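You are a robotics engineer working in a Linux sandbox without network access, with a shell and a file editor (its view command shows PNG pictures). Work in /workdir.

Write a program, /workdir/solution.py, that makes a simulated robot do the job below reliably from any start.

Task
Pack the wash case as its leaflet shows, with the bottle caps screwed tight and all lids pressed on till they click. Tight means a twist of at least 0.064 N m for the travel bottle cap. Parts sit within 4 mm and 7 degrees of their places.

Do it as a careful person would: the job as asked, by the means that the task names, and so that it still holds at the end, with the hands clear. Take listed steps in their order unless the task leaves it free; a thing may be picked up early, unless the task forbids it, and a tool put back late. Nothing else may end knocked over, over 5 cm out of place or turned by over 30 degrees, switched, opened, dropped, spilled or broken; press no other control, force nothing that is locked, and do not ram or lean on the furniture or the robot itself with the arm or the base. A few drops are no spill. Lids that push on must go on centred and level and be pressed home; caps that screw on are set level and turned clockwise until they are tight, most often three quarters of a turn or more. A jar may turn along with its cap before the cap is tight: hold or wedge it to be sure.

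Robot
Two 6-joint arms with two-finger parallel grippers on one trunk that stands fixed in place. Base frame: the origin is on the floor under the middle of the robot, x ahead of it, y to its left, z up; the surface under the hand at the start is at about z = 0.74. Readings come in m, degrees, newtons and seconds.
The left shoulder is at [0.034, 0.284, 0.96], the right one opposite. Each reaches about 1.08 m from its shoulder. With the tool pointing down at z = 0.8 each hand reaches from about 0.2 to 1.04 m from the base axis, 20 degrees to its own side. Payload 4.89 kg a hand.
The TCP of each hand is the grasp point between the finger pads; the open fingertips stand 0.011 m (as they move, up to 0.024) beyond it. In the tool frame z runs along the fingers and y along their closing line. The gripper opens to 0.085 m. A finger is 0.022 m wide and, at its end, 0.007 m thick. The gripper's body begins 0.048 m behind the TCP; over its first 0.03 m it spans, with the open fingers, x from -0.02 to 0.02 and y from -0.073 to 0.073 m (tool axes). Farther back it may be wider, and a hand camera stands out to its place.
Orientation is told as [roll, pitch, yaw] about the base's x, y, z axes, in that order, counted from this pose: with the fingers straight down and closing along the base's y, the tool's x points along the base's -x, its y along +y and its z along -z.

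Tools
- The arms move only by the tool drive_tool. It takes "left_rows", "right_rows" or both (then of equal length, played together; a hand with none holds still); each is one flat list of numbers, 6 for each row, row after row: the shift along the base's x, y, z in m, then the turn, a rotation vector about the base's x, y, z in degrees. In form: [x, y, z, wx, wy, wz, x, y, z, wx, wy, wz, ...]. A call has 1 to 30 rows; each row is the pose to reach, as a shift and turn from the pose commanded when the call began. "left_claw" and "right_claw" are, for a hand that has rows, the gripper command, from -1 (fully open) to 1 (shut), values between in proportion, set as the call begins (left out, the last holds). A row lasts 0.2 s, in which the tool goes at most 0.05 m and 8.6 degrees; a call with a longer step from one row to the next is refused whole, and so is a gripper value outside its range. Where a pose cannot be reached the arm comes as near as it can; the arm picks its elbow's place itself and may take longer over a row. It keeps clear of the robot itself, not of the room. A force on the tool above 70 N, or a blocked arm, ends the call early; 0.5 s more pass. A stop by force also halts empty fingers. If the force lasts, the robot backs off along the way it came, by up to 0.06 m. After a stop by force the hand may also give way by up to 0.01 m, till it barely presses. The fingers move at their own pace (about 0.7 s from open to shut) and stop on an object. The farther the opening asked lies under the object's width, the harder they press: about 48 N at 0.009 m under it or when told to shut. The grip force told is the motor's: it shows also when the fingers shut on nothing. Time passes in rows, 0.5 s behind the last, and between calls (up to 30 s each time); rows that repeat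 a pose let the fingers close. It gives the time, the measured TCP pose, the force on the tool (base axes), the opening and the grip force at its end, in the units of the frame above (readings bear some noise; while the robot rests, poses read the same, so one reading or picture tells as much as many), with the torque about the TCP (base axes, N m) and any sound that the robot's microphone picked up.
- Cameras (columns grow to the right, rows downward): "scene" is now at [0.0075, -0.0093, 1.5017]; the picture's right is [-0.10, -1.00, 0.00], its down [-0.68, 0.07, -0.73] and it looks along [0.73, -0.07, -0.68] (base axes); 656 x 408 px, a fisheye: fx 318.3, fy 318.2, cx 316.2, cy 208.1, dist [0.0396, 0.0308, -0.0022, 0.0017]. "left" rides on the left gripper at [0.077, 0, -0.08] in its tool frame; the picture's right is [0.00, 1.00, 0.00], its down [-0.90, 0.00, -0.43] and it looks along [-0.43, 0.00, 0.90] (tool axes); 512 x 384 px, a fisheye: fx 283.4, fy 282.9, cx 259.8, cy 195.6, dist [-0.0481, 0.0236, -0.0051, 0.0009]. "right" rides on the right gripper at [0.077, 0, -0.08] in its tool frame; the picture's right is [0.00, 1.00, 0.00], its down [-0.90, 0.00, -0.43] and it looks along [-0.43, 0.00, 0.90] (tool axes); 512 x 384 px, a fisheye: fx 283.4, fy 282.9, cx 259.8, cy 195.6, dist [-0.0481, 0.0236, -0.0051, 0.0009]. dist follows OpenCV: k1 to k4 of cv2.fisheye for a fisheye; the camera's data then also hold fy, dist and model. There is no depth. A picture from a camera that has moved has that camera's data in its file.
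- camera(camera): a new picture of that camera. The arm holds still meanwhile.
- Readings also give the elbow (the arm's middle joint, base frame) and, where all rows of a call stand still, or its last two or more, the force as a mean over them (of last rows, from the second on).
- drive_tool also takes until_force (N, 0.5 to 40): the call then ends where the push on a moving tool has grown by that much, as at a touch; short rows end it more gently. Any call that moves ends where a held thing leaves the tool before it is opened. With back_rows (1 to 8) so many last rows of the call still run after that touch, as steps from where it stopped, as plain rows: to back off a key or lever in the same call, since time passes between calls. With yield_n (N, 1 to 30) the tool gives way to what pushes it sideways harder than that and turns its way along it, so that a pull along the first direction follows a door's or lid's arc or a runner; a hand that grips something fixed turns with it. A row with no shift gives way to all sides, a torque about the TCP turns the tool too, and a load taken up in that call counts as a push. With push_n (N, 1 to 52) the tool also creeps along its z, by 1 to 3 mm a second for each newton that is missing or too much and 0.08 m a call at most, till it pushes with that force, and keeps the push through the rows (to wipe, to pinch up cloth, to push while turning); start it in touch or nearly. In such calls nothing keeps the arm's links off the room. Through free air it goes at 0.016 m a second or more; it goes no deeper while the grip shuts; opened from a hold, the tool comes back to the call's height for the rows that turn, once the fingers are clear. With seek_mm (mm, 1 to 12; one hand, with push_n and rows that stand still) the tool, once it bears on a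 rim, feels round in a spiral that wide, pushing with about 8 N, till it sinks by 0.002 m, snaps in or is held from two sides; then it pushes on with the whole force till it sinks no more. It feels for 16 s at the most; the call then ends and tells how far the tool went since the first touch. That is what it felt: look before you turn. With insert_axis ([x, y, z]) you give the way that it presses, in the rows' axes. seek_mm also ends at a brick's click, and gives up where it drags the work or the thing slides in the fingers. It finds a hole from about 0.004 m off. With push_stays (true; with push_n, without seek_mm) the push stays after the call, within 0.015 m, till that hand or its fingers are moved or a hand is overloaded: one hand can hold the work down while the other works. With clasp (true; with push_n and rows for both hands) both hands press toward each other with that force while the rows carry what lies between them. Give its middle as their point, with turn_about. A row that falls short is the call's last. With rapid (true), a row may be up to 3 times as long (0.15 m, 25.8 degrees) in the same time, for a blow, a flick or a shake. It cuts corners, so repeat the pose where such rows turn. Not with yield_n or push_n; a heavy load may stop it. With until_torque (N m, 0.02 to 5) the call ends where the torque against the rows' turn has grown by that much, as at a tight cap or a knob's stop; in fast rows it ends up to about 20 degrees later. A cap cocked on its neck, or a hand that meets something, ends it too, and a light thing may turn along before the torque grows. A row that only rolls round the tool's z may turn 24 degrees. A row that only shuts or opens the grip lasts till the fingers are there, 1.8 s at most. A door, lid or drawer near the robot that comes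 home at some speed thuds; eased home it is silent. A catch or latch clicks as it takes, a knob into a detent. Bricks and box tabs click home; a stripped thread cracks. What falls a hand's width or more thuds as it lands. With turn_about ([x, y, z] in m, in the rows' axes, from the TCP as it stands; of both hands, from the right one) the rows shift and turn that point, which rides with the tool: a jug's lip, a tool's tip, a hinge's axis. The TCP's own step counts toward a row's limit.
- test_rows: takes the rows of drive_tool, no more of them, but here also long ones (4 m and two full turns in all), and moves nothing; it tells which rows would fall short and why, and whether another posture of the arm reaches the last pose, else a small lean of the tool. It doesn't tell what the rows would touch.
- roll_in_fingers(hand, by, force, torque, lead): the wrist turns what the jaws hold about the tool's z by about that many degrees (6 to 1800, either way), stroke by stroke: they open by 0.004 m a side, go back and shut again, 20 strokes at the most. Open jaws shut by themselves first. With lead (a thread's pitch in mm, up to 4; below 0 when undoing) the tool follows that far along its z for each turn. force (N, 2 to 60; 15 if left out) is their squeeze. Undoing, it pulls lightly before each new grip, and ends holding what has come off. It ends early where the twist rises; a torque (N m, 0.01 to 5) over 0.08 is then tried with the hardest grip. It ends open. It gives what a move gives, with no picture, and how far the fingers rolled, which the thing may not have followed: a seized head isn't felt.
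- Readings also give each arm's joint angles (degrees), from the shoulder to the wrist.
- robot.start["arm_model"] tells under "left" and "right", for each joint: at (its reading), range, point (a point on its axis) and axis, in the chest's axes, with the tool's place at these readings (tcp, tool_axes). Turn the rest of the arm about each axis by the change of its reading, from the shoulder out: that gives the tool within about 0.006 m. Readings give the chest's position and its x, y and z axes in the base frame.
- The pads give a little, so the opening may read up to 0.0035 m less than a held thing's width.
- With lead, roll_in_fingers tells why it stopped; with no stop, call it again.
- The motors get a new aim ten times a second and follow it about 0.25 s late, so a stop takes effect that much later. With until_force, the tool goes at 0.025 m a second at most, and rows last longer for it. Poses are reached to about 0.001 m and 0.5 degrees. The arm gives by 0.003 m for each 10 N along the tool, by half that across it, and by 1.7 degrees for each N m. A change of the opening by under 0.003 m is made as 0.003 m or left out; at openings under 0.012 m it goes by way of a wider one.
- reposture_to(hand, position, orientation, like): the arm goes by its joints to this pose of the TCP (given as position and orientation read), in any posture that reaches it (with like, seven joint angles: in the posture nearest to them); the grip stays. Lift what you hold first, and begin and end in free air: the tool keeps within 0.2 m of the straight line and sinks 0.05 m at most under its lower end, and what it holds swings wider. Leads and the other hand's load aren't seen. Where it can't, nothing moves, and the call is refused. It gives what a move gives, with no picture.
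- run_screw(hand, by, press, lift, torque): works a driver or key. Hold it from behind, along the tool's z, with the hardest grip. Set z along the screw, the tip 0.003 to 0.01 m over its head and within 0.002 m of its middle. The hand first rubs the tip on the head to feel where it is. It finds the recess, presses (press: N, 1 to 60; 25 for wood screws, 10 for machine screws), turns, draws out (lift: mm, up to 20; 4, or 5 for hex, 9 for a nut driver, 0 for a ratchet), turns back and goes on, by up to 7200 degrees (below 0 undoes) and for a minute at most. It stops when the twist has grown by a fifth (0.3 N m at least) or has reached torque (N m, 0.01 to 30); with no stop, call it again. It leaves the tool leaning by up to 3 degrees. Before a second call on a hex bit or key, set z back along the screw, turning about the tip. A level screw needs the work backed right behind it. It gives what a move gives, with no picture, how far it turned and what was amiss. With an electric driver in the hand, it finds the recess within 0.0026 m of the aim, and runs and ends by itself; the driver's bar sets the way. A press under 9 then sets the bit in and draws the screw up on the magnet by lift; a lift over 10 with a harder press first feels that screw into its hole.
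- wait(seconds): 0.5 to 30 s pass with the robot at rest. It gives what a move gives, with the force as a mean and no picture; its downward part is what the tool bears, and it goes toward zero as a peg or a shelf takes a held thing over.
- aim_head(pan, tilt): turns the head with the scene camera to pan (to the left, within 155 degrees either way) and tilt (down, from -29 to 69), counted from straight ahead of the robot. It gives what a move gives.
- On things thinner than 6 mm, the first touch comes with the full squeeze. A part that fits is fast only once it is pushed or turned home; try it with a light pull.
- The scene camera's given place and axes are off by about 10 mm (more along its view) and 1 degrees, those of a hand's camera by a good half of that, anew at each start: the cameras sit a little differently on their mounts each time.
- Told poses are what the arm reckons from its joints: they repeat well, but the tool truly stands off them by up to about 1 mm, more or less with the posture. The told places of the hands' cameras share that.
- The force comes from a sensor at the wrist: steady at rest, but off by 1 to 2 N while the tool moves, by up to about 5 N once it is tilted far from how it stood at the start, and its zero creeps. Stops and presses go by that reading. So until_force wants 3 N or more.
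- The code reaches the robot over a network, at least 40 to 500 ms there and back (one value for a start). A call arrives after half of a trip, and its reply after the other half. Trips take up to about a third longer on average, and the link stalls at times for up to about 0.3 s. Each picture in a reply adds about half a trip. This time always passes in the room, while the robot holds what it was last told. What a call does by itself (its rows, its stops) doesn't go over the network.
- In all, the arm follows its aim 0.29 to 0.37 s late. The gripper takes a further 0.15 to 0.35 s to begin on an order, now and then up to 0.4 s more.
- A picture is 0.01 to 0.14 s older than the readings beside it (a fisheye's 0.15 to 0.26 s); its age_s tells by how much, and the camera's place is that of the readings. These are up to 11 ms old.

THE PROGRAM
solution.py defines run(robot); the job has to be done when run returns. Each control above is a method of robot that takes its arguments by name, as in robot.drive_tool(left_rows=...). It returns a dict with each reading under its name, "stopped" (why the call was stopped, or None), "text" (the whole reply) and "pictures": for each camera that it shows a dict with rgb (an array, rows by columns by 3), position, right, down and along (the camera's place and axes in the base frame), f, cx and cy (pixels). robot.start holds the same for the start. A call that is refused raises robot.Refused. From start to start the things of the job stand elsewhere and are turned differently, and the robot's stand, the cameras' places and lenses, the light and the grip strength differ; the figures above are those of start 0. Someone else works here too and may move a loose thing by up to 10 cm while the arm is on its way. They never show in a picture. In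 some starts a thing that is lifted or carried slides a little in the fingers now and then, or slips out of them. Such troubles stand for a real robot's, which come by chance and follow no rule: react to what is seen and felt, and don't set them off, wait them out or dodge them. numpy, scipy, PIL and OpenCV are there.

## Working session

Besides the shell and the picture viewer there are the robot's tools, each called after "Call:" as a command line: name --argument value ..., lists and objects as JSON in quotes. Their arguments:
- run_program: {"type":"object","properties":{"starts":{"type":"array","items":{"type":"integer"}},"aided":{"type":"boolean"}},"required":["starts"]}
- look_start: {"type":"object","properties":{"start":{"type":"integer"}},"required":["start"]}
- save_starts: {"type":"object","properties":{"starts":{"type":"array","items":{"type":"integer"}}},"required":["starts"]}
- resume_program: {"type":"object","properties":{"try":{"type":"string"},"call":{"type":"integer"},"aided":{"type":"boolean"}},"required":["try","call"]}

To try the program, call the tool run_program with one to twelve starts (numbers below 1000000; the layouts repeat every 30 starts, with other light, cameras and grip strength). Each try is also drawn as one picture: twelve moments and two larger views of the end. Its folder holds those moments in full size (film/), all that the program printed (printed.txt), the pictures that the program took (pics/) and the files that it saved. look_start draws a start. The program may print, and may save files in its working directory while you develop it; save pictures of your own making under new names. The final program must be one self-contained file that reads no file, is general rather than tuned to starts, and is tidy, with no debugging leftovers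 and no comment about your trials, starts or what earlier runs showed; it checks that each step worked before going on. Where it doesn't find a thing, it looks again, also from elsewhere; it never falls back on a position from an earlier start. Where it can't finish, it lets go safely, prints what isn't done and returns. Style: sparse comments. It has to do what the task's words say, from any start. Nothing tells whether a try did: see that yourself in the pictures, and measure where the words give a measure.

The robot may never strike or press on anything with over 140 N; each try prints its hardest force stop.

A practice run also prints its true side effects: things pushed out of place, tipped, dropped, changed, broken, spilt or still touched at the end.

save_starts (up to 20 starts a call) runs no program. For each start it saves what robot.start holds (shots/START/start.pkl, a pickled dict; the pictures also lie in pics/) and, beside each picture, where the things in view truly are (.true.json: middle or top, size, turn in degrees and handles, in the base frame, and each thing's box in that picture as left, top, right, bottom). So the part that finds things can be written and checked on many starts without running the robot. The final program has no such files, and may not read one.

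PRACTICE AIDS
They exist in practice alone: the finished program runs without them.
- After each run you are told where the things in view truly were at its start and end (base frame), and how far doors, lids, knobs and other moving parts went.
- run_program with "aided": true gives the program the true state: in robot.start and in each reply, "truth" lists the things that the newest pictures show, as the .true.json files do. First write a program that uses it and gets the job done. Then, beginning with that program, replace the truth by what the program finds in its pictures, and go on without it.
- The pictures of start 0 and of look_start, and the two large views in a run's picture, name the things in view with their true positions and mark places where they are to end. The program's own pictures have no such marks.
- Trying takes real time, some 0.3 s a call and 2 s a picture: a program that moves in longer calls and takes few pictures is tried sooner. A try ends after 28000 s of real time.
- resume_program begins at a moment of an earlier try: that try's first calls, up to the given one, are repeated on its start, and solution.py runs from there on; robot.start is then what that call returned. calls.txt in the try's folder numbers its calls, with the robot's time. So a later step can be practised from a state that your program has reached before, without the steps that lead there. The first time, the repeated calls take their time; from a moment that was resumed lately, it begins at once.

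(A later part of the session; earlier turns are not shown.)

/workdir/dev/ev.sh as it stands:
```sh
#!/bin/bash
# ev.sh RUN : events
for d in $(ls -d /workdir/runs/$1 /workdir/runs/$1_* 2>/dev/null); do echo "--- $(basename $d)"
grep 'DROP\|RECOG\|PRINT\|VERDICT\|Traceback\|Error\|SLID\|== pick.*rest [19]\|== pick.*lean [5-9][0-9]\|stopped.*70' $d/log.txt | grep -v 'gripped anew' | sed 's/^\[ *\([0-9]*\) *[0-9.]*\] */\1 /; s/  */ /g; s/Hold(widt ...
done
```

Call:
run_program --starts '[2024,159,160,164,165,194,189,190,195,150,153,157]' --aided true

```text
start 2024: the program ran to its end; ended at 1299 s after 527 calls; force stops 0; side effects: none; picture: runs/046_start2024/film.png
truly, at the start (base frame, m): wash case middle [0.887, 0.064, 0.757], turned -88.0 degrees; shampoo bottle middle [0.9, 0.318, 0.781], turned 18.0 degrees; shower gel bottle middle [0.869, 0.246, 0.781], turned -4.0 degrees; conditioner bottle middle [0.727, 0.46, 0.781], turned 8.0 degrees; day cream pot middle [0.757, 0.321, 0.754], turned -13.0 degrees; night cream pot middle [0.784, 0.572, 0.754], turned -93.0 degrees; toothbrush tube middle [0.705, 0.244, 0.789], turned 89.0 degrees; travel soap dish middle [0.756, -0.057, 0.749], turned -74.0 degrees; guest soap middle [0.775, -0.175, 0.752], turned -122.0 degrees; travel bottle cap middle [0.943, 0.566, 0.75], turned 54.0 degrees; travel bottle cap middle [0.89, 0.383, 0.75], turned 91.0 degrees; travel bottle cap middle [0.909, 0.473, 0.75], turned -133.0 degrees; cream pot lid middle [0.734, 0.185, 0.748], turned -151.0 degrees; cream pot lid middle [1.089, 0.435, 0.748], turned 132.0 degrees; soap dish lid middle [0.742, -0.287, 0.751], turned 116.0 degrees; wash case lid middle [0.95, -0.3, 0.797], turned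 117.0 degrees
truly, at the end (base frame, m): wash case middle [0.889, 0.063, 0.757], turned -89.0 degrees; shampoo bottle middle [0.921, 0.138, 0.789], turned 139.0 degrees; shower gel bottle middle [0.922, 0.086, 0.789], turned 97.0 degrees; conditioner bottle middle [0.923, 0.034, 0.789], turned 159.0 degrees; day cream pot middle [0.858, 0.137, 0.779], turned -50.0 degrees; night cream pot middle [0.859, 0.081, 0.779], turned -129.0 degrees; toothbrush tube middle [0.923, -0.016, 0.794], turned 50.0 degrees; travel soap dish middle [0.86, 0.008, 0.775], turned -89.0 degrees; travel bottle cap middle [0.923, 0.034, 0.828], turned 43.0 degrees; travel bottle cap middle [0.922, 0.086, 0.828], turned -6.0 degrees; travel bottle cap middle [0.921, 0.138, 0.828], turned -142.0 degrees; cream pot lid middle [0.858, 0.137, 0.795], turned 147.0 degrees; cream pot lid middle [0.859, 0.081, 0.795], turned -157.0 degrees; soap dish lid middle [0.86, 0.008, 0.789], turned 91.0 degrees; wash case lid middle [0.889, 0.063, 0.821], turned -89.0 degrees
[526] The wash case is packed and shut.
time 1298.2 calls 526 cpu 48 VERDICT BAD soap:unseen caps [540, 540, 540]

start 159: the program ran to its end; ended at 1197 s after 529 calls; force stops 0; side effects: none; picture: runs/046_start159/film.png
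truly, at the start (base frame, m): wash case middle [0.812, 0.047, 0.757], turned 180.0 degrees; shampoo bottle middle [0.863, 0.217, 0.781], turned 55.0 degrees; shower gel bottle middle [0.777, 0.339, 0.781], turned -119.0 degrees; conditioner bottle middle [0.737, 0.446, 0.781], turned 153.0 degrees; day cream pot middle [0.817, 0.412, 0.754], turned -68.0 degrees; night cream pot middle [0.647, 0.001, 0.754], turned 127.0 degrees; toothbrush tube middle [0.633, 0.464, 0.789], turned 64.0 degrees; travel soap dish middle [0.623, -0.213, 0.749], turned -76.0 degrees; guest soap middle [0.711, -0.224, 0.752], turned -50.0 degrees; travel bottle cap middle [0.885, 0.376, 0.75], turned 44.0 degrees; travel bottle cap middle [0.895, 0.157, 0.75], turned -100.0 degrees; travel bottle cap middle [0.7, 0.182, 0.75], turned 4.0 degrees; cream pot lid middle [0.668, 0.334, 0.748], turned 148.0 degrees; cream pot lid middle [0.765, 0.276, 0.748], turned 176.0 degrees; soap dish lid middle [0.677, -0.431, 0.751], turned -173.0 degrees; wash case lid middle [0.866, -0.329, 0.797], turned 87.0 degrees
truly, at the end (base frame, m): wash case middle [0.816, 0.044, 0.757], turned 180.0 degrees; shampoo bottle middle [0.89, 0.011, 0.789], turned 150.0 degrees; shower gel bottle middle [0.839, 0.012, 0.789], turned 141.0 degrees; conditioner bottle middle [0.787, 0.012, 0.789], turned 74.0 degrees; day cream pot middle [0.89, 0.075, 0.779], turned 92.0 degrees; night cream pot middle [0.835, 0.075, 0.779], turned 27.0 degrees; toothbrush tube middle [0.737, 0.012, 0.794], turned -6.0 degrees; travel soap dish middle [0.763, 0.075, 0.775], turned 0.0 degrees; guest soap middle [0.762, 0.076, 0.783], turned -180.0 degrees; travel bottle cap middle [0.89, 0.011, 0.828], turned 20.0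 degrees; travel bottle cap middle [0.787, 0.012, 0.828], turned 21.0 degrees; travel bottle cap middle [0.839, 0.012, 0.828], turned 113.0 degrees; cream pot lid middle [0.89, 0.075, 0.795], turned -92.0 degrees; cream pot lid middle [0.835, 0.075, 0.795], turned 86.0 degrees; soap dish lid middle [0.763, 0.075, 0.789], turned 180.0 degrees; wash case lid middle [0.816, 0.044, 0.821], turned 0.0 degrees
[528] The wash case is packed and shut.
time 1196.4 calls 528 cpu 61 VERDICT ok caps [540, 539, 539]

start 160: the program ran to its end; ended at 1271 s after 553 calls; force stops 0; side effects: none; picture: runs/046_start160/film.png
truly, at the start (base frame, m): wash case middle [0.858, 0.086, 0.757], turned 175.0 degrees; shampoo bottle middle [0.928, 0.231, 0.781], turned 143.0 degrees; shower gel bottle middle [0.774, 0.35, 0.781], turned -46.0 degrees; conditioner bottle middle [1.01, 0.323, 0.781], turned -74.0 degrees; day cream pot middle [0.679, 0.455, 0.754], turned 117.0 degrees; night cream pot middle [0.666, 0.06, 0.754], turned -133.0 degrees; toothbrush tube middle [0.664, 0.297, 0.789], turned 129.0 degrees; travel soap dish middle [0.696, -0.116, 0.749], turned -21.0 degrees; guest soap middle [0.817, -0.118, 0.752], turned -105.0 degrees; travel bottle cap middle [0.859, 0.21, 0.75], turned 34.0 degrees; travel bottle cap middle [0.833, 0.425, 0.75], turned 35.0 degrees; travel bottle cap middle [0.921, 0.363, 0.75], turned -99.0 degrees; cream pot lid middle [0.784, 0.236, 0.748], turned 105.0 degrees; cream pot lid middle [0.936, 0.461, 0.748], turned 179.0 degrees; soap dish lid middle [0.679, -0.293, 0.751], turned -159.0 degrees; wash case lid middle [0.943, -0.301, 0.797], turned 117.0 degrees
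truly, at the end (base frame, m): wash case middle [0.862, 0.068, 0.757], turned 178.0 degrees; shampoo bottle middle [0.936, 0.033, 0.789], turned 141.0 degrees; shower gel bottle middle [0.884, 0.035, 0.789], turned 67.0 degrees; conditioner bottle middle [0.832, 0.036, 0.789], turned -133.0 degrees; night cream pot middle [0.882, 0.098, 0.779], turned -175.0 degrees; toothbrush tube middle [0.782, 0.037, 0.794], turned -23.0 degrees; travel soap dish middle [0.81, 0.101, 0.775], turned -2.0 degrees; travel bottle cap middle [0.832, 0.036, 0.828], turned -120.0 degrees; travel bottle cap middle [0.884, 0.035, 0.828], turned 54.0 degrees; travel bottle cap middle [0.936, 0.033, 0.828], turned -42.0 degrees; cream pot lid middle [0.882, 0.098, 0.795], turned 13.0 degrees; cream pot lid middle [0.937, 0.097, 0.795], turned 37.0 degrees; soap dish lid middle [0.81, 0.101, 0.789], turned -2.0 degrees; wash case lid middle [0.862, 0.068, 0.821], turned 179.0 degrees
[552] The wash case is packed and shut.
time 1271.0 calls 552 cpu 58 VERDICT BAD soap:unseen caps [539, 540, 541]

start 164: the program ran to its end; ended at 1269 s after 594 calls; force stops 0; side effects: none; picture: runs/046_start164/film.png
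truly, at the start (base frame, m): wash case middle [0.887, 0.064, 0.757], turned -88.0 degrees; shampoo bottle middle [0.9, 0.318, 0.781], turned 18.0 degrees; shower gel bottle middle [0.869, 0.246, 0.781], turned -4.0 degrees; conditioner bottle middle [0.727, 0.46, 0.781], turned 8.0 degrees; day cream pot middle [0.757, 0.321, 0.754], turned -13.0 degrees; night cream pot middle [0.784, 0.572, 0.754], turned -93.0 degrees; toothbrush tube middle [0.705, 0.244, 0.789], turned 89.0 degrees; travel soap dish middle [0.756, -0.057, 0.749], turned -74.0 degrees; guest soap middle [0.775, -0.175, 0.752], turned -122.0 degrees; travel bottle cap middle [0.943, 0.566, 0.75], turned 54.0 degrees; travel bottle cap middle [0.89, 0.383, 0.75], turned 91.0 degrees; travel bottle cap middle [0.909, 0.473, 0.75], turned -133.0 degrees; cream pot lid middle [0.734, 0.185, 0.748], turned -151.0 degrees; cream pot lid middle [1.089, 0.435, 0.748], turned 132.0 degrees; soap dish lid middle [0.742, -0.287, 0.751], turned 116.0 degrees; wash case lid middle [0.95, -0.3, 0.797], turned 117.0 degrees
truly, at the end (base frame, m): wash case middle [0.892, 0.06, 0.757], turned -89.0 degrees; shampoo bottle middle [0.922, 0.135, 0.789], turned 138.0 degrees; shower gel bottle middle [0.924, 0.083, 0.789], turned 89.0 degrees; conditioner bottle middle [0.926, 0.031, 0.789], turned -173.0 degrees; day cream pot middle [0.859, 0.133, 0.779], turned -162.0 degrees; night cream pot middle [0.861, 0.079, 0.779], turned -143.0 degrees; toothbrush tube middle [0.926, -0.017, 0.794], turned 51.0 degrees; travel soap dish middle [0.862, 0.006, 0.775], turned -89.0 degrees; travel bottle cap middle [0.926, 0.031, 0.828], turned 73.0 degrees; travel bottle cap middle [0.922, 0.135, 0.828], turned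 22.0 degrees; travel bottle cap middle [0.924, 0.083, 0.828], turned -148.0 degrees; cream pot lid middle [0.859, 0.133, 0.795], turned -110.0 degrees; cream pot lid middle [0.861, 0.079, 0.795], turned 84.0 degrees; soap dish lid middle [0.862, 0.006, 0.789], turned 92.0 degrees; wash case lid middle [0.892, 0.06, 0.821], turned -89.0 degrees
[593] The wash case is packed and shut.
time 1268.9 calls 593 cpu 60 VERDICT BAD soap:unseen caps [540, 541, 540]

start 165: the program ran to its end; ended at 1365 s after 598 calls; force stops 0; side effects: none; picture: runs/046_start165/film.png
truly, at the start (base frame, m): wash case middle [0.852, -0.046, 0.757], turned -92.0 degrees; shampoo bottle middle [0.606, 0.209, 0.781], turned 92.0 degrees; shower gel bottle middle [0.719, 0.228, 0.781], turned -180.0 degrees; conditioner bottle middle [0.687, 0.516, 0.781], turned 121.0 degrees; day cream pot middle [0.821, 0.445, 0.754], turned 65.0 degrees; night cream pot middle [0.839, 0.169, 0.754], turned 12.0 degrees; toothbrush tube middle [0.675, 0.413, 0.789], turned 29.0 degrees; travel soap dish middle [0.655, -0.114, 0.749], turned 1.0 degrees; guest soap middle [0.71, -0.013, 0.752], turned -117.0 degrees; travel bottle cap middle [0.906, 0.143, 0.75], turned 174.0 degrees; travel bottle cap middle [0.607, 0.416, 0.75], turned -125.0 degrees; travel bottle cap middle [0.779, 0.112, 0.75], turned -9.0 degrees; cream pot lid middle [0.631, 0.029, 0.748], turned -163.0 degrees; cream pot lid middle [0.661, 0.101, 0.748], turned -31.0 degrees; soap dish lid middle [0.653, -0.218, 0.751], turned 161.0 degrees; wash case lid middle [0.963, -0.312, 0.797], turned -52.0 degrees
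truly, at the end (base frame, m): wash case middle [0.853, -0.049, 0.757], turned -90.0 degrees; shampoo bottle middle [0.886, 0.025, 0.789], turned -159.0 degrees; shower gel bottle middle [0.886, -0.027, 0.789], turned -67.0 degrees; conditioner bottle middle [0.886, -0.079, 0.789], turned -74.0 degrees; day cream pot middle [0.823, 0.025, 0.779], turned 5.0 degrees; night cream pot middle [0.822, -0.029, 0.779], turned 63.0 degrees; toothbrush tube middle [0.885, -0.128, 0.794], turned -145.0 degrees; travel soap dish middle [0.822, -0.102, 0.775], turned 90.0 degrees; guest soap middle [0.823, -0.103, 0.783], turned 89.0 degrees; travel bottle cap middle [0.886, 0.025, 0.828], turned -8.0 degrees; travel bottle cap middle [0.886, -0.079, 0.828], turned -80.0 degrees; travel bottle cap middle [0.886, -0.027, 0.828], turned 11.0 degrees; cream pot lid middle [0.823, 0.025, 0.795], turned -144.0 degrees; cream pot lid middle [0.822, -0.029, 0.795], turned -96.0 degrees; soap dish lid middle [0.822, -0.102, 0.789], turned -90.0 degrees; wash case lid middle [0.853, -0.049, 0.821], turned -90.0 degrees
[597] The wash case is packed and shut.
time 1364.0 calls 597 cpu 78 VERDICT ok caps [540, 540, 541]

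start 194: the program ran to its end; ended at 1077 s after 510 calls; force stops 0; side effects: none; picture: runs/046_start194/film.png
truly, at the start (base frame, m): wash case middle [0.887, 0.064, 0.757], turned -88.0 degrees; shampoo bottle middle [0.9, 0.318, 0.781], turned 18.0 degrees; shower gel bottle middle [0.869, 0.246, 0.781], turned -4.0 degrees; conditioner bottle middle [0.727, 0.46, 0.781], turned 8.0 degrees; day cream pot middle [0.757, 0.321, 0.754], turned -13.0 degrees; night cream pot middle [0.784, 0.572, 0.754], turned -93.0 degrees; toothbrush tube middle [0.705, 0.244, 0.789], turned 89.0 degrees; travel soap dish middle [0.756, -0.057, 0.749], turned -74.0 degrees; guest soap middle [0.775, -0.175, 0.752], turned -122.0 degrees; travel bottle cap middle [0.943, 0.566, 0.75], turned 54.0 degrees; travel bottle cap middle [0.89, 0.383, 0.75], turned 91.0 degrees; travel bottle cap middle [0.909, 0.473, 0.75], turned -133.0 degrees; cream pot lid middle [0.734, 0.185, 0.748], turned -151.0 degrees; cream pot lid middle [1.089, 0.435, 0.748], turned 132.0 degrees; soap dish lid middle [0.742, -0.287, 0.751], turned 116.0 degrees; wash case lid middle [0.95, -0.3, 0.797], turned 117.0 degrees
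truly, at the end (base frame, m): wash case middle [0.89, 0.065, 0.757], turned -89.0 degrees; shampoo bottle middle [0.921, 0.139, 0.789], turned 137.0 degrees; shower gel bottle middle [0.922, 0.087, 0.789], turned 93.0 degrees; conditioner bottle middle [0.923, 0.035, 0.789], turned 176.0 degrees; day cream pot middle [0.858, 0.138, 0.779], turned -163.0 degrees; night cream pot middle [0.859, 0.084, 0.779], turned -130.0 degrees; toothbrush tube middle [0.924, -0.013, 0.794], turned 50.0 degrees; travel soap dish middle [0.86, 0.011, 0.775], turned -89.0 degrees; guest soap middle [0.86, 0.011, 0.783], turned -89.0 degrees; travel bottle cap middle [0.921, 0.139, 0.828], turned 63.0 degrees; travel bottle cap middle [0.922, 0.087, 0.828], turned 29.0 degrees; travel bottle cap middle [0.923, 0.035, 0.828], turned -135.0 degrees; cream pot lid middle [0.858, 0.138, 0.795], turned -110.0 degrees; cream pot lid middle [0.859, 0.084, 0.795], turned 84.0 degrees; soap dish lid middle [0.86, 0.011, 0.789], turned 91.0 degrees; wash case lid middle [1.047, -0.28, 0.797], turned 117.0 degrees
[508] Stopped: the wash case lid cannot be gripped where it is.
[509] Not done: wash case lid.
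time 1077.0 calls 509 cpu 49 VERDICT BAD wash case lid:[ 157. -345.  -24.] caps [540, 539, 541]

start 189: the program ran to its end; ended at 1280 s after 498 calls; force stops 0; side effects: none; picture: runs/046_start189/film.png
truly, at the start (base frame, m): wash case middle [0.812, 0.047, 0.757], turned 180.0 degrees; shampoo bottle middle [0.863, 0.217, 0.781], turned 55.0 degrees; shower gel bottle middle [0.777, 0.339, 0.781], turned -119.0 degrees; conditioner bottle middle [0.737, 0.446, 0.781], turned 153.0 degrees; day cream pot middle [0.817, 0.412, 0.754], turned -68.0 degrees; night cream pot middle [0.647, 0.001, 0.754], turned 127.0 degrees; toothbrush tube middle [0.633, 0.464, 0.789], turned 64.0 degrees; travel soap dish middle [0.623, -0.213, 0.749], turned -76.0 degrees; guest soap middle [0.711, -0.224, 0.752], turned -50.0 degrees; travel bottle cap middle [0.885, 0.376, 0.75], turned 44.0 degrees; travel bottle cap middle [0.895, 0.157, 0.75], turned -100.0 degrees; travel bottle cap middle [0.7, 0.182, 0.75], turned 4.0 degrees; cream pot lid middle [0.668, 0.334, 0.748], turned 148.0 degrees; cream pot lid middle [0.765, 0.276, 0.748], turned 176.0 degrees; soap dish lid middle [0.677, -0.431, 0.751], turned -173.0 degrees; wash case lid middle [0.866, -0.329, 0.797], turned 87.0 degrees
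truly, at the end (base frame, m): wash case middle [0.814, 0.047, 0.757], turned 179.0 degrees; shampoo bottle middle [0.888, 0.013, 0.789], turned 145.0 degrees; shower gel bottle middle [0.836, 0.014, 0.789], turned 76.0 degrees; conditioner bottle middle [0.784, 0.016, 0.789], turned 72.0 degrees; day cream pot middle [0.888, 0.077, 0.779], turned 115.0 degrees; night cream pot middle [0.834, 0.078, 0.779], turned 85.0 degrees; toothbrush tube middle [0.734, 0.016, 0.794], turned -16.0 degrees; travel soap dish middle [0.761, 0.079, 0.775], turned 179.0 degrees; guest soap middle [0.76, 0.076, 0.783], turned -1.0 degrees; travel bottle cap middle [0.784, 0.016, 0.828], turned 49.0 degrees; travel bottle cap middle [0.836, 0.014, 0.828], turned 70.0 degrees; cream pot lid middle [0.888, 0.077, 0.795], turned -83.0 degrees; cream pot lid middle [0.834, 0.078, 0.795], turned 44.0 degrees; soap dish lid middle [0.761, 0.079, 0.789], turned 179.0 degrees; wash case lid middle [0.814, 0.047, 0.821], turned 179.0 degrees
[497] The wash case is packed and shut.
time 1278.8 calls 497 cpu 51 VERDICT BAD soap:[-0.5 -3.   0. ] caps [540, 540, 541]

start 190: the program ran to its end; ended at 1432 s after 655 calls; force stops 0; side effects: none; picture: runs/046_start190/film.png
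truly, at the start (base frame, m): wash case middle [0.858, 0.086, 0.757], turned 175.0 degrees; shampoo bottle middle [0.928, 0.231, 0.781], turned 143.0 degrees; shower gel bottle middle [0.774, 0.35, 0.781], turned -46.0 degrees; conditioner bottle middle [1.01, 0.323, 0.781], turned -74.0 degrees; day cream pot middle [0.679, 0.455, 0.754], turned 117.0 degrees; night cream pot middle [0.666, 0.06, 0.754], turned -133.0 degrees; toothbrush tube middle [0.664, 0.297, 0.789], turned 129.0 degrees; travel soap dish middle [0.696, -0.116, 0.749], turned -21.0 degrees; guest soap middle [0.817, -0.118, 0.752], turned -105.0 degrees; travel bottle cap middle [0.859, 0.21, 0.75], turned 34.0 degrees; travel bottle cap middle [0.833, 0.425, 0.75], turned 35.0 degrees; travel bottle cap middle [0.921, 0.363, 0.75], turned -99.0 degrees; cream pot lid middle [0.784, 0.236, 0.748], turned 105.0 degrees; cream pot lid middle [0.936, 0.461, 0.748], turned 179.0 degrees; soap dish lid middle [0.679, -0.293, 0.751], turned -159.0 degrees; wash case lid middle [0.943, -0.301, 0.797], turned 117.0 degrees
truly, at the end (base frame, m): wash case middle [0.866, 0.078, 0.757], turned 175.0 degrees; shampoo bottle middle [0.938, 0.039, 0.789], turned 133.0 degrees; shower gel bottle middle [0.886, 0.044, 0.789], turned 64.0 degrees; conditioner bottle middle [0.834, 0.048, 0.789], turned -16.0 degrees; night cream pot middle [0.889, 0.108, 0.779], turned 151.0 degrees; toothbrush tube middle [0.784, 0.053, 0.794], turned -27.0 degrees; travel soap dish middle [0.816, 0.114, 0.775], turned -5.0 degrees; travel bottle cap middle [0.834, 0.048, 0.828], turned -148.0 degrees; travel bottle cap middle [0.938, 0.039, 0.828], turned 35.0 degrees; travel bottle cap middle [0.886, 0.044, 0.828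], turned 112.0 degrees; cream pot lid middle [0.889, 0.108, 0.795], turned 90.0 degrees; cream pot lid middle [0.943, 0.102, 0.795], turned -1.0 degrees; soap dish lid middle [0.816, 0.114, 0.789], turned -5.0 degrees; wash case lid middle [0.866, 0.078, 0.821], turned 175.0 degrees
[654] The wash case is packed and shut.
time 1431.3 calls 654 cpu 92 VERDICT BAD soap:unseen caps [541, 539, 540]

start 195: the program ran to its end; ended at 1236 s after 580 calls; force stops 0; side effects: none; picture: runs/046_start195/film.png
truly, at the start (base frame, m): wash case middle [0.852, -0.046, 0.757], turned -92.0 degrees; shampoo bottle middle [0.606, 0.209, 0.781], turned 92.0 degrees; shower gel bottle middle [0.719, 0.228, 0.781], turned -180.0 degrees; conditioner bottle middle [0.687, 0.516, 0.781], turned 121.0 degrees; day cream pot middle [0.821, 0.445, 0.754], turned 65.0 degrees; night cream pot middle [0.839, 0.169, 0.754], turned 12.0 degrees; toothbrush tube middle [0.675, 0.413, 0.789], turned 29.0 degrees; travel soap dish middle [0.655, -0.114, 0.749], turned 1.0 degrees; guest soap middle [0.71, -0.013, 0.752], turned -117.0 degrees; travel bottle cap middle [0.906, 0.143, 0.75], turned 174.0 degrees; travel bottle cap middle [0.607, 0.416, 0.75], turned -125.0 degrees; travel bottle cap middle [0.779, 0.112, 0.75], turned -9.0 degrees; cream pot lid middle [0.631, 0.029, 0.748], turned -163.0 degrees; cream pot lid middle [0.661, 0.101, 0.748], turned -31.0 degrees; soap dish lid middle [0.653, -0.218, 0.751], turned 161.0 degrees; wash case lid middle [0.963, -0.312, 0.797], turned -52.0 degrees
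truly, at the end (base frame, m): wash case middle [0.854, -0.043, 0.757], turned -93.0 degrees; shampoo bottle middle [0.89, 0.029, 0.789], turned -160.0 degrees; shower gel bottle middle [0.888, -0.022, 0.789], turned -83.0 degrees; conditioner bottle middle [0.885, -0.075, 0.789], turned -75.0 degrees; day cream pot middle [0.827, 0.033, 0.779], turned 2.0 degrees; night cream pot middle [0.825, -0.021, 0.779], turned -150.0 degrees; toothbrush tube middle [0.882, -0.124, 0.794], turned -144.0 degrees; travel soap dish middle [0.819, -0.095, 0.775], turned -93.0 degrees; guest soap middle [0.819, -0.095, 0.783], turned 88.0 degrees; cream pot lid middle [0.827, 0.033, 0.795], turned 144.0 degrees; cream pot lid middle [0.825, -0.021, 0.795], turned 15.0 degrees; soap dish lid middle [0.819, -0.095, 0.789], turned -92.0 degrees; wash case lid middle [0.854, -0.043, 0.821], turned 87.0 degrees
[579] The wash case is packed and shut.
time 1236.1 calls 579 cpu 64 VERDICT ok caps [540, 540, 540]

start 150: the program ran to its end; ended at 1123 s after 517 calls; force stops 0; side effects: none; picture: runs/046_start150/film.png
truly, at the start (base frame, m): wash case middle [0.785, -0.006, 0.757], turned -90.0 degrees; shampoo bottle middle [0.778, 0.37, 0.781], turned 18.0 degrees; shower gel bottle middle [0.663, 0.305, 0.781], turned 177.0 degrees; conditioner bottle middle [0.791, 0.211, 0.781], turned -25.0 degrees; day cream pot middle [0.904, -0.062, 0.754], turned 149.0 degrees; night cream pot middle [0.629, 0.149, 0.754], turned 4.0 degrees; toothbrush tube middle [0.881, 0.166, 0.789], turned 10.0 degrees; travel soap dish middle [0.648, -0.125, 0.749], turned -36.0 degrees; guest soap middle [0.759, -0.184, 0.752], turned -28.0 degrees; travel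 bottle cap middle [0.87, 0.24, 0.75], turned 54.0 degrees; travel bottle cap middle [0.677, 0.41, 0.75], turned -146.0 degrees; travel bottle cap middle [0.966, 0.27, 0.75], turned -97.0 degrees; cream pot lid middle [0.651, -0.002, 0.748], turned 0.0 degrees; cream pot lid middle [0.735, 0.291, 0.748], turned -94.0 degrees; soap dish lid middle [0.641, -0.458, 0.751], turned 145.0 degrees; wash case lid middle [0.831, -0.367, 0.797], turned 104.0 degrees
truly, at the end (base frame, m): wash case middle [0.785, -0.007, 0.757], turned -90.0 degrees; shampoo bottle middle [0.818, 0.067, 0.789], turned -48.0 degrees; shower gel bottle middle [0.818, 0.014, 0.789], turned 74.0 degrees; conditioner bottle middle [0.817, -0.038, 0.789], turned 54.0 degrees; day cream pot middle [0.755, 0.066, 0.779], turned 154.0 degrees; night cream pot middle [0.753, 0.011, 0.779], turned 54.0 degrees; toothbrush tube middle [0.817, -0.086, 0.794], turned 50.0 degrees; travel soap dish middle [0.754, -0.061, 0.775], turned 90.0 degrees; guest soap middle [0.754, -0.061, 0.783], turned 90.0 degrees; travel bottle cap middle [0.818, 0.067, 0.828], turned 29.0 degrees; travel bottle cap middle [0.818, 0.014, 0.828], turned -136.0 degrees; travel bottle cap middle [0.817, -0.038, 0.828], turned -168.0 degrees; cream pot lid middle [0.753, 0.011, 0.795], turned -60.0 degrees; cream pot lid middle [0.755, 0.066, 0.795], turned -54.0 degrees; soap dish lid middle [0.754, -0.061, 0.789], turned -90.0 degrees; wash case lid middle [0.785, -0.007, 0.821], turned -90.0 degrees
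[516] The wash case is packed and shut.
time 1122.5 calls 516 cpu 56 VERDICT ok caps [540, 539, 539]

start 153: the program ran to its end; ended at 1055 s after 515 calls; force stops 0; side effects: none; picture: runs/046_start153/film.png
truly, at the start (base frame, m): wash case middle [0.809, -0.029, 0.757], turned -73.0 degrees; shampoo bottle middle [0.646, 0.126, 0.781], turned 119.0 degrees; shower gel bottle middle [0.73, 0.286, 0.781], turned 105.0 degrees; conditioner bottle middle [0.712, 0.207, 0.781], turned 98.0 degrees; day cream pot middle [0.647, 0.023, 0.754], turned 118.0 degrees; night cream pot middle [0.623, 0.194, 0.754], turned 80.0 degrees; toothbrush tube middle [0.997, 0.371, 0.789], turned -5.0 degrees; travel soap dish middle [0.626, -0.11, 0.749], turned -88.0 degrees; guest soap middle [0.696, -0.24, 0.752], turned -142.0 degrees; travel bottle cap middle [0.805, 0.38, 0.75], turned -39.0 degrees; travel bottle cap middle [0.825, 0.152, 0.75], turned -102.0 degrees; travel bottle cap middle [0.888, 0.148, 0.75], turned -163.0 degrees; cream pot lid middle [0.873, 0.248, 0.748], turned -118.0 degrees; cream pot lid middle [0.663, 0.398, 0.748], turned 160.0 degrees; soap dish lid middle [0.659, -0.402, 0.751], turned -114.0 degrees; wash case lid middle [0.941, -0.347, 0.797], turned 37.0 degrees
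truly, at the end (base frame, m): wash case middle [0.812, -0.031, 0.757], turned -72.0 degrees; shampoo bottle middle [0.821, 0.05, 0.789], turned 31.0 degrees; shower gel bottle middle [0.837, 0.0, 0.789], turned -156.0 degrees; conditioner bottle middle [0.853, -0.05, 0.789], turned -154.0 degrees; day cream pot middle [0.761, 0.03, 0.779], turned 53.0 degrees; night cream pot middle [0.777, -0.023, 0.779], turned 178.0 degrees; toothbrush tube middle [0.868, -0.096, 0.794], turned -108.0 degrees; travel soap dish middle [0.8, -0.092, 0.775], turned 108.0 degrees; guest soap middle [0.799, -0.092, 0.783], turned 108.0 degrees; travel bottle cap middle [0.837, 0.0, 0.828], turned -100.0 degrees; travel bottle cap middle [0.821, 0.05, 0.828], turned 52.0 degrees; travel bottle cap middle [0.853, -0.05, 0.828], turned 63.0 degrees; cream pot lid middle [0.777, -0.023, 0.795], turned -161.0 degrees; cream pot lid middle [0.761, 0.03, 0.795], turned -53.0 degrees; soap dish lid middle [0.8, -0.092, 0.789], turned -72.0 degrees; wash case lid middle [0.812, -0.031, 0.821], turned -73.0 degrees
[514] The wash case is packed and shut.
time 1055.2 calls 514 cpu 58 VERDICT ok caps [539, 540, 540]

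start 157: the program ran to its end; ended at 973 s after 482 calls; force stops 0; side effects: none; picture: runs/046_start157/film.png
truly, at the start (base frame, m): wash case middle [0.809, -0.009, 0.757], turned -90.0 degrees; shampoo bottle middle [0.973, 0.367, 0.781], turned -173.0 degrees; shower gel bottle middle [0.881, 0.198, 0.781], turned 176.0 degrees; conditioner bottle middle [0.659, 0.287, 0.781], turned -83.0 degrees; day cream pot middle [0.762, 0.381, 0.754], turned 97.0 degrees; night cream pot middle [0.663, 0.11, 0.754], turned -35.0 degrees; toothbrush tube middle [0.7, 0.188, 0.789], turned -112.0 degrees; travel soap dish middle [0.684, -0.035, 0.749], turned 77.0 degrees; guest soap middle [0.676, -0.323, 0.752], turned -89.0 degrees; travel bottle cap middle [0.763, 0.251, 0.75], turned -168.0 degrees; travel bottle cap middle [0.966, 0.297, 0.75], turned -46.0 degrees; travel bottle cap middle [0.598, 0.193, 0.75], turned -60.0 degrees; cream pot lid middle [0.781, 0.155, 0.748], turned -99.0 degrees; cream pot lid middle [0.839, 0.327, 0.748], turned -177.0 degrees; soap dish lid middle [0.687, -0.45, 0.751], turned 34.0 degrees; wash case lid middle [0.819, -0.262, 0.797], turned -85.0 degrees
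truly, at the end (base frame, m): wash case middle [0.813, -0.009, 0.757], turned -90.0 degrees; shampoo bottle middle [0.846, 0.065, 0.789], turned 157.0 degrees; shower gel bottle middle [0.846, 0.013, 0.789], turned 31.0 degrees; conditioner bottle middle [0.846, -0.038, 0.789], turned 26.0 degrees; day cream pot middle [0.782, 0.066, 0.779], turned -162.0 degrees; night cream pot middle [0.783, 0.01, 0.779], turned -36.0 degrees; toothbrush tube middle [0.846, -0.088, 0.794], turned 158.0 degrees; travel soap dish middle [0.782, -0.063, 0.775], turned 90.0 degrees; guest soap middle [0.782, -0.063, 0.783], turned -90.0 degrees; travel bottle cap middle [0.846, 0.065, 0.828], turned -20.0 degrees; travel bottle cap middle [0.846, 0.013, 0.828], turned -150.0 degrees; travel bottle cap middle [0.846, -0.038, 0.828], turned -132.0 degrees; cream pot lid middle [0.783, 0.01, 0.795], turned 130.0 degrees; cream pot lid middle [0.782, 0.066, 0.795], turned 94.0 degrees; soap dish lid middle [0.782, -0.063, 0.789], turned 90.0 degrees; wash case lid middle [0.813, -0.009, 0.821], turned -90.0 degrees
[481] The wash case is packed and shut.
time 972.6 calls 481 cpu 43 VERDICT ok caps [540, 540, 539]
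```

```bash
cd /workdir/dev; ./ev.sh 046; tail -30 /workdir/runs/046_start194/log.txt | cut -c1-250
```

```text
--- 046_start150
275 day cream pot has moved | 397 SLID? [-0.38 -0. 2.36] [ 0. -2.55 -0. ] | 516 PRINT The wash case is packed and shut. | 516 VERDICT ok caps [540, 539, 539] | 
--- 046_start153
514 PRINT The wash case is packed and shut. | 514 VERDICT ok caps [539, 540, 540] | 
--- 046_start157
481 PRINT The wash case is packed and shut. | 481 VERDICT ok caps [540, 540, 539] | 
--- 046_start159
528 PRINT The wash case is packed and shut. | 528 VERDICT ok caps [540, 539, 539] | 
--- 046_start160
94 SLID? [ 6.2 0.06 16. ] [ 0. 6.45 -0.02] | 94 wash case has moved | 96 SLID? [10.34 0.05 15. ] [ 0. 8.55 -0.03] | 101 SLID? [ 0.55 0.04 12.8 ] [ 0. -0. -0.] | 105 conditioner bottle does not go in | 552 PRINT The wash case is packed and shut. | 552 VERDICT BAD soap:unseen caps [539, 540, 541] | 
--- 046_start164
86 SLID? [ 1.77 -0.07 14.09] [ 0. -1.5 -0.01] | 91 SLID? [ 3.61 -0.07 12.8 ] [ 0. -0.45 -0. ] | 95 conditioner bottle does not go in | 593 PRINT The wash case is packed and shut. | 593 VERDICT BAD soap:unseen caps [540, 541, 540] | 
--- 046_start165
597 PRINT The wash case is packed and shut. | 597 VERDICT ok caps [540, 540, 541] | 
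--- 046_start189
113 SLID? [-2.63 -0.09 16.92] [-0. 0. -0.] | 221 SLID? [ 1. 0. -0.62] [-0. 3.15 0. ] | 497 PRINT The wash case is packed and shut. | 497 VERDICT BAD soap:[-0.5 -3. 0. ] caps [540, 540, 541] | 
--- 046_start190
515 SLID? [15.59 -0.05 14.47] [ 0. -8.55 -0.03] | 521 SLID? [16.35 -0.02 6.86] [ 0. -9. -0.03] | 537 SLID? [ 5.09 -0.05 14.12] [0. 3.45 0.01] | 548 soap dish lid is not in its place | 557 R True 4 lean 22 err [-0.67 -0.72 0.26 0.74] True t 22 | 569 SLID? [ 0.34 0.07 -1.56] [-0. -2.55 -0.11] | 654 PRINT The wash case is packed and shut. | 654 VERDICT BAD soap:unseen caps [541, 539, 540] | 
--- 046_start194
222 SLID? [-0.63 0. 1.99] [ 0. 3.45 -0.01] | 498 wash case lid has moved | 498 wash case lid cannot be gripped where it is | 500 wash case lid cannot be gripped where it is | 502 wash case lid cannot be gripped where it is | 504 wash case lid cannot be gripped where it is | 506 wash case lid cannot be gripped where it is | 508 PRINT Stopped: the wash case lid cannot be gripped where it is. | 509 PRINT Not done: wash case lid. | 509 VERDICT BAD wash case lid:[ 157. -345. -24.] caps [540, 539, 541] | 
--- 046_start195
166 SLID? [-2.08 0.02 4.93] [-0. 4.95 -0.02] | 172 SLID? [-1.46 0.01 4.14] [-0. 4.95 -0.02] | 348 SLID? [ 0.77 -0. 0.26] [-0. 3.6 0.01] | 463 soap dish has moved | 579 PRINT The wash case is packed and shut. | 579 VERDICT ok caps [540, 540, 540] | 
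--- 046_start2024
214 conditioner bottle's cap has moved | 526 PRINT The wash case is packed and shut. | 526 VERDICT BAD soap:unseen caps [540, 540, 540] | 
[ 500 1060.7] == stage wash case lid
[ 500 1060.7] PRINT the wash case lid cannot be gripped where it is; trying again
[ 500 1060.7] == find wash case wash case lid
[ 501 1060.7]   r n6 d[-0.26 -0.73 -0.08] w[ 0.02  0.03 -0.06]  -> p [ 970.6 -291.6 1049.6] o [ -0.1 -24.1   8.2] F [0.7 0.7 1.5] T [-0.16, 0.18, 0.0] g28.1/0 
[ 502 1063.3] picture right
[ 502 1063.3]    errs wash case:[-0.03 -0.46 -0.    0.23]
[ 502 1063.3] == stage wash case lid
[ 502 1063.3] PRINT the wash case lid cannot be gripped where it is; trying again
[ 502 1063.3] == find wash case wash case lid
[ 503 1063.3]   r n6 d[ 0.01 -0.01 -0.08] w[ 0.02  0.03 -0.04]  -> p [ 970.7 -291.6 1049.5] o [ -0.1 -24.1   8.2] F [0.7 0.7 1.6] T [-0.16, 0.17, 0.0] g28.1/0 
[ 504 1066.1] picture right
[ 504 1066.1]    errs wash case:[-0.03 -0.46 -0.    0.23]
[ 504 1066.1] == stage wash case lid
[ 504 1066.1] PRINT the wash case lid cannot be gripped where it is; trying again
[ 504 1066.1] == find wash case wash case lid
[ 505 1066.1]   r n6 d[-0.    0.01 -0.05] w[ 0.02  0.03 -0.04]  -> p [ 970.7 -291.6 1049.5] o [ -0.1 -24.1   8.2] F [0.5 0.8 1.5] T [-0.17, 0.16, -0.01] g28.1/0 
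[ 506 1068.8] picture right
[ 506 1068.8]    errs wash case:[-0.03 -0.46 -0.    0.23]
[ 506 1068.8] == stage wash case lid
[ 506 1068.8] PRINT the wash case lid cannot be gripped where it is; trying again
[ 506 1068.8] == find wash case wash case lid
[ 507 1068.8]   r n6 d[-0.09  0.02 -0.05] w[ 0.02  0.03 -0.04]  -> p [ 970.7 -291.6 1049.5] o [ -0.1 -24.1   8.2] F [0.6 0.8 1.4] T [-0.18, 0.17, -0.01] g28.1/0 
[ 508 1071.5] picture right
[ 508 1071.5]    errs wash case:[-0.03 -0.46 -0.    0.23]
[ 508 1071.5] == stage wash case lid
[ 508 1071.5] PRINT Stopped: the wash case lid cannot be gripped where it is.
[ 508 1071.5] == finish
[ 509 1071.5]   r n20 d[-550.56   21.58  -19.38] w[-1.66 23.99 -7.96]  -> p [ 419.5 -269.8 1029.1] o [ 0.  -0.1 -0.2] F [ 1.2 -0.2  0.5] T [0.0, 0.19, 0.03] g28.1/0 
[ 509 1077.0] PRINT Not done: wash case lid.
[ 509 1077.0] VERDICT BAD wash case lid:[ 157. -345.  -24.] caps [540, 539, 541]
```

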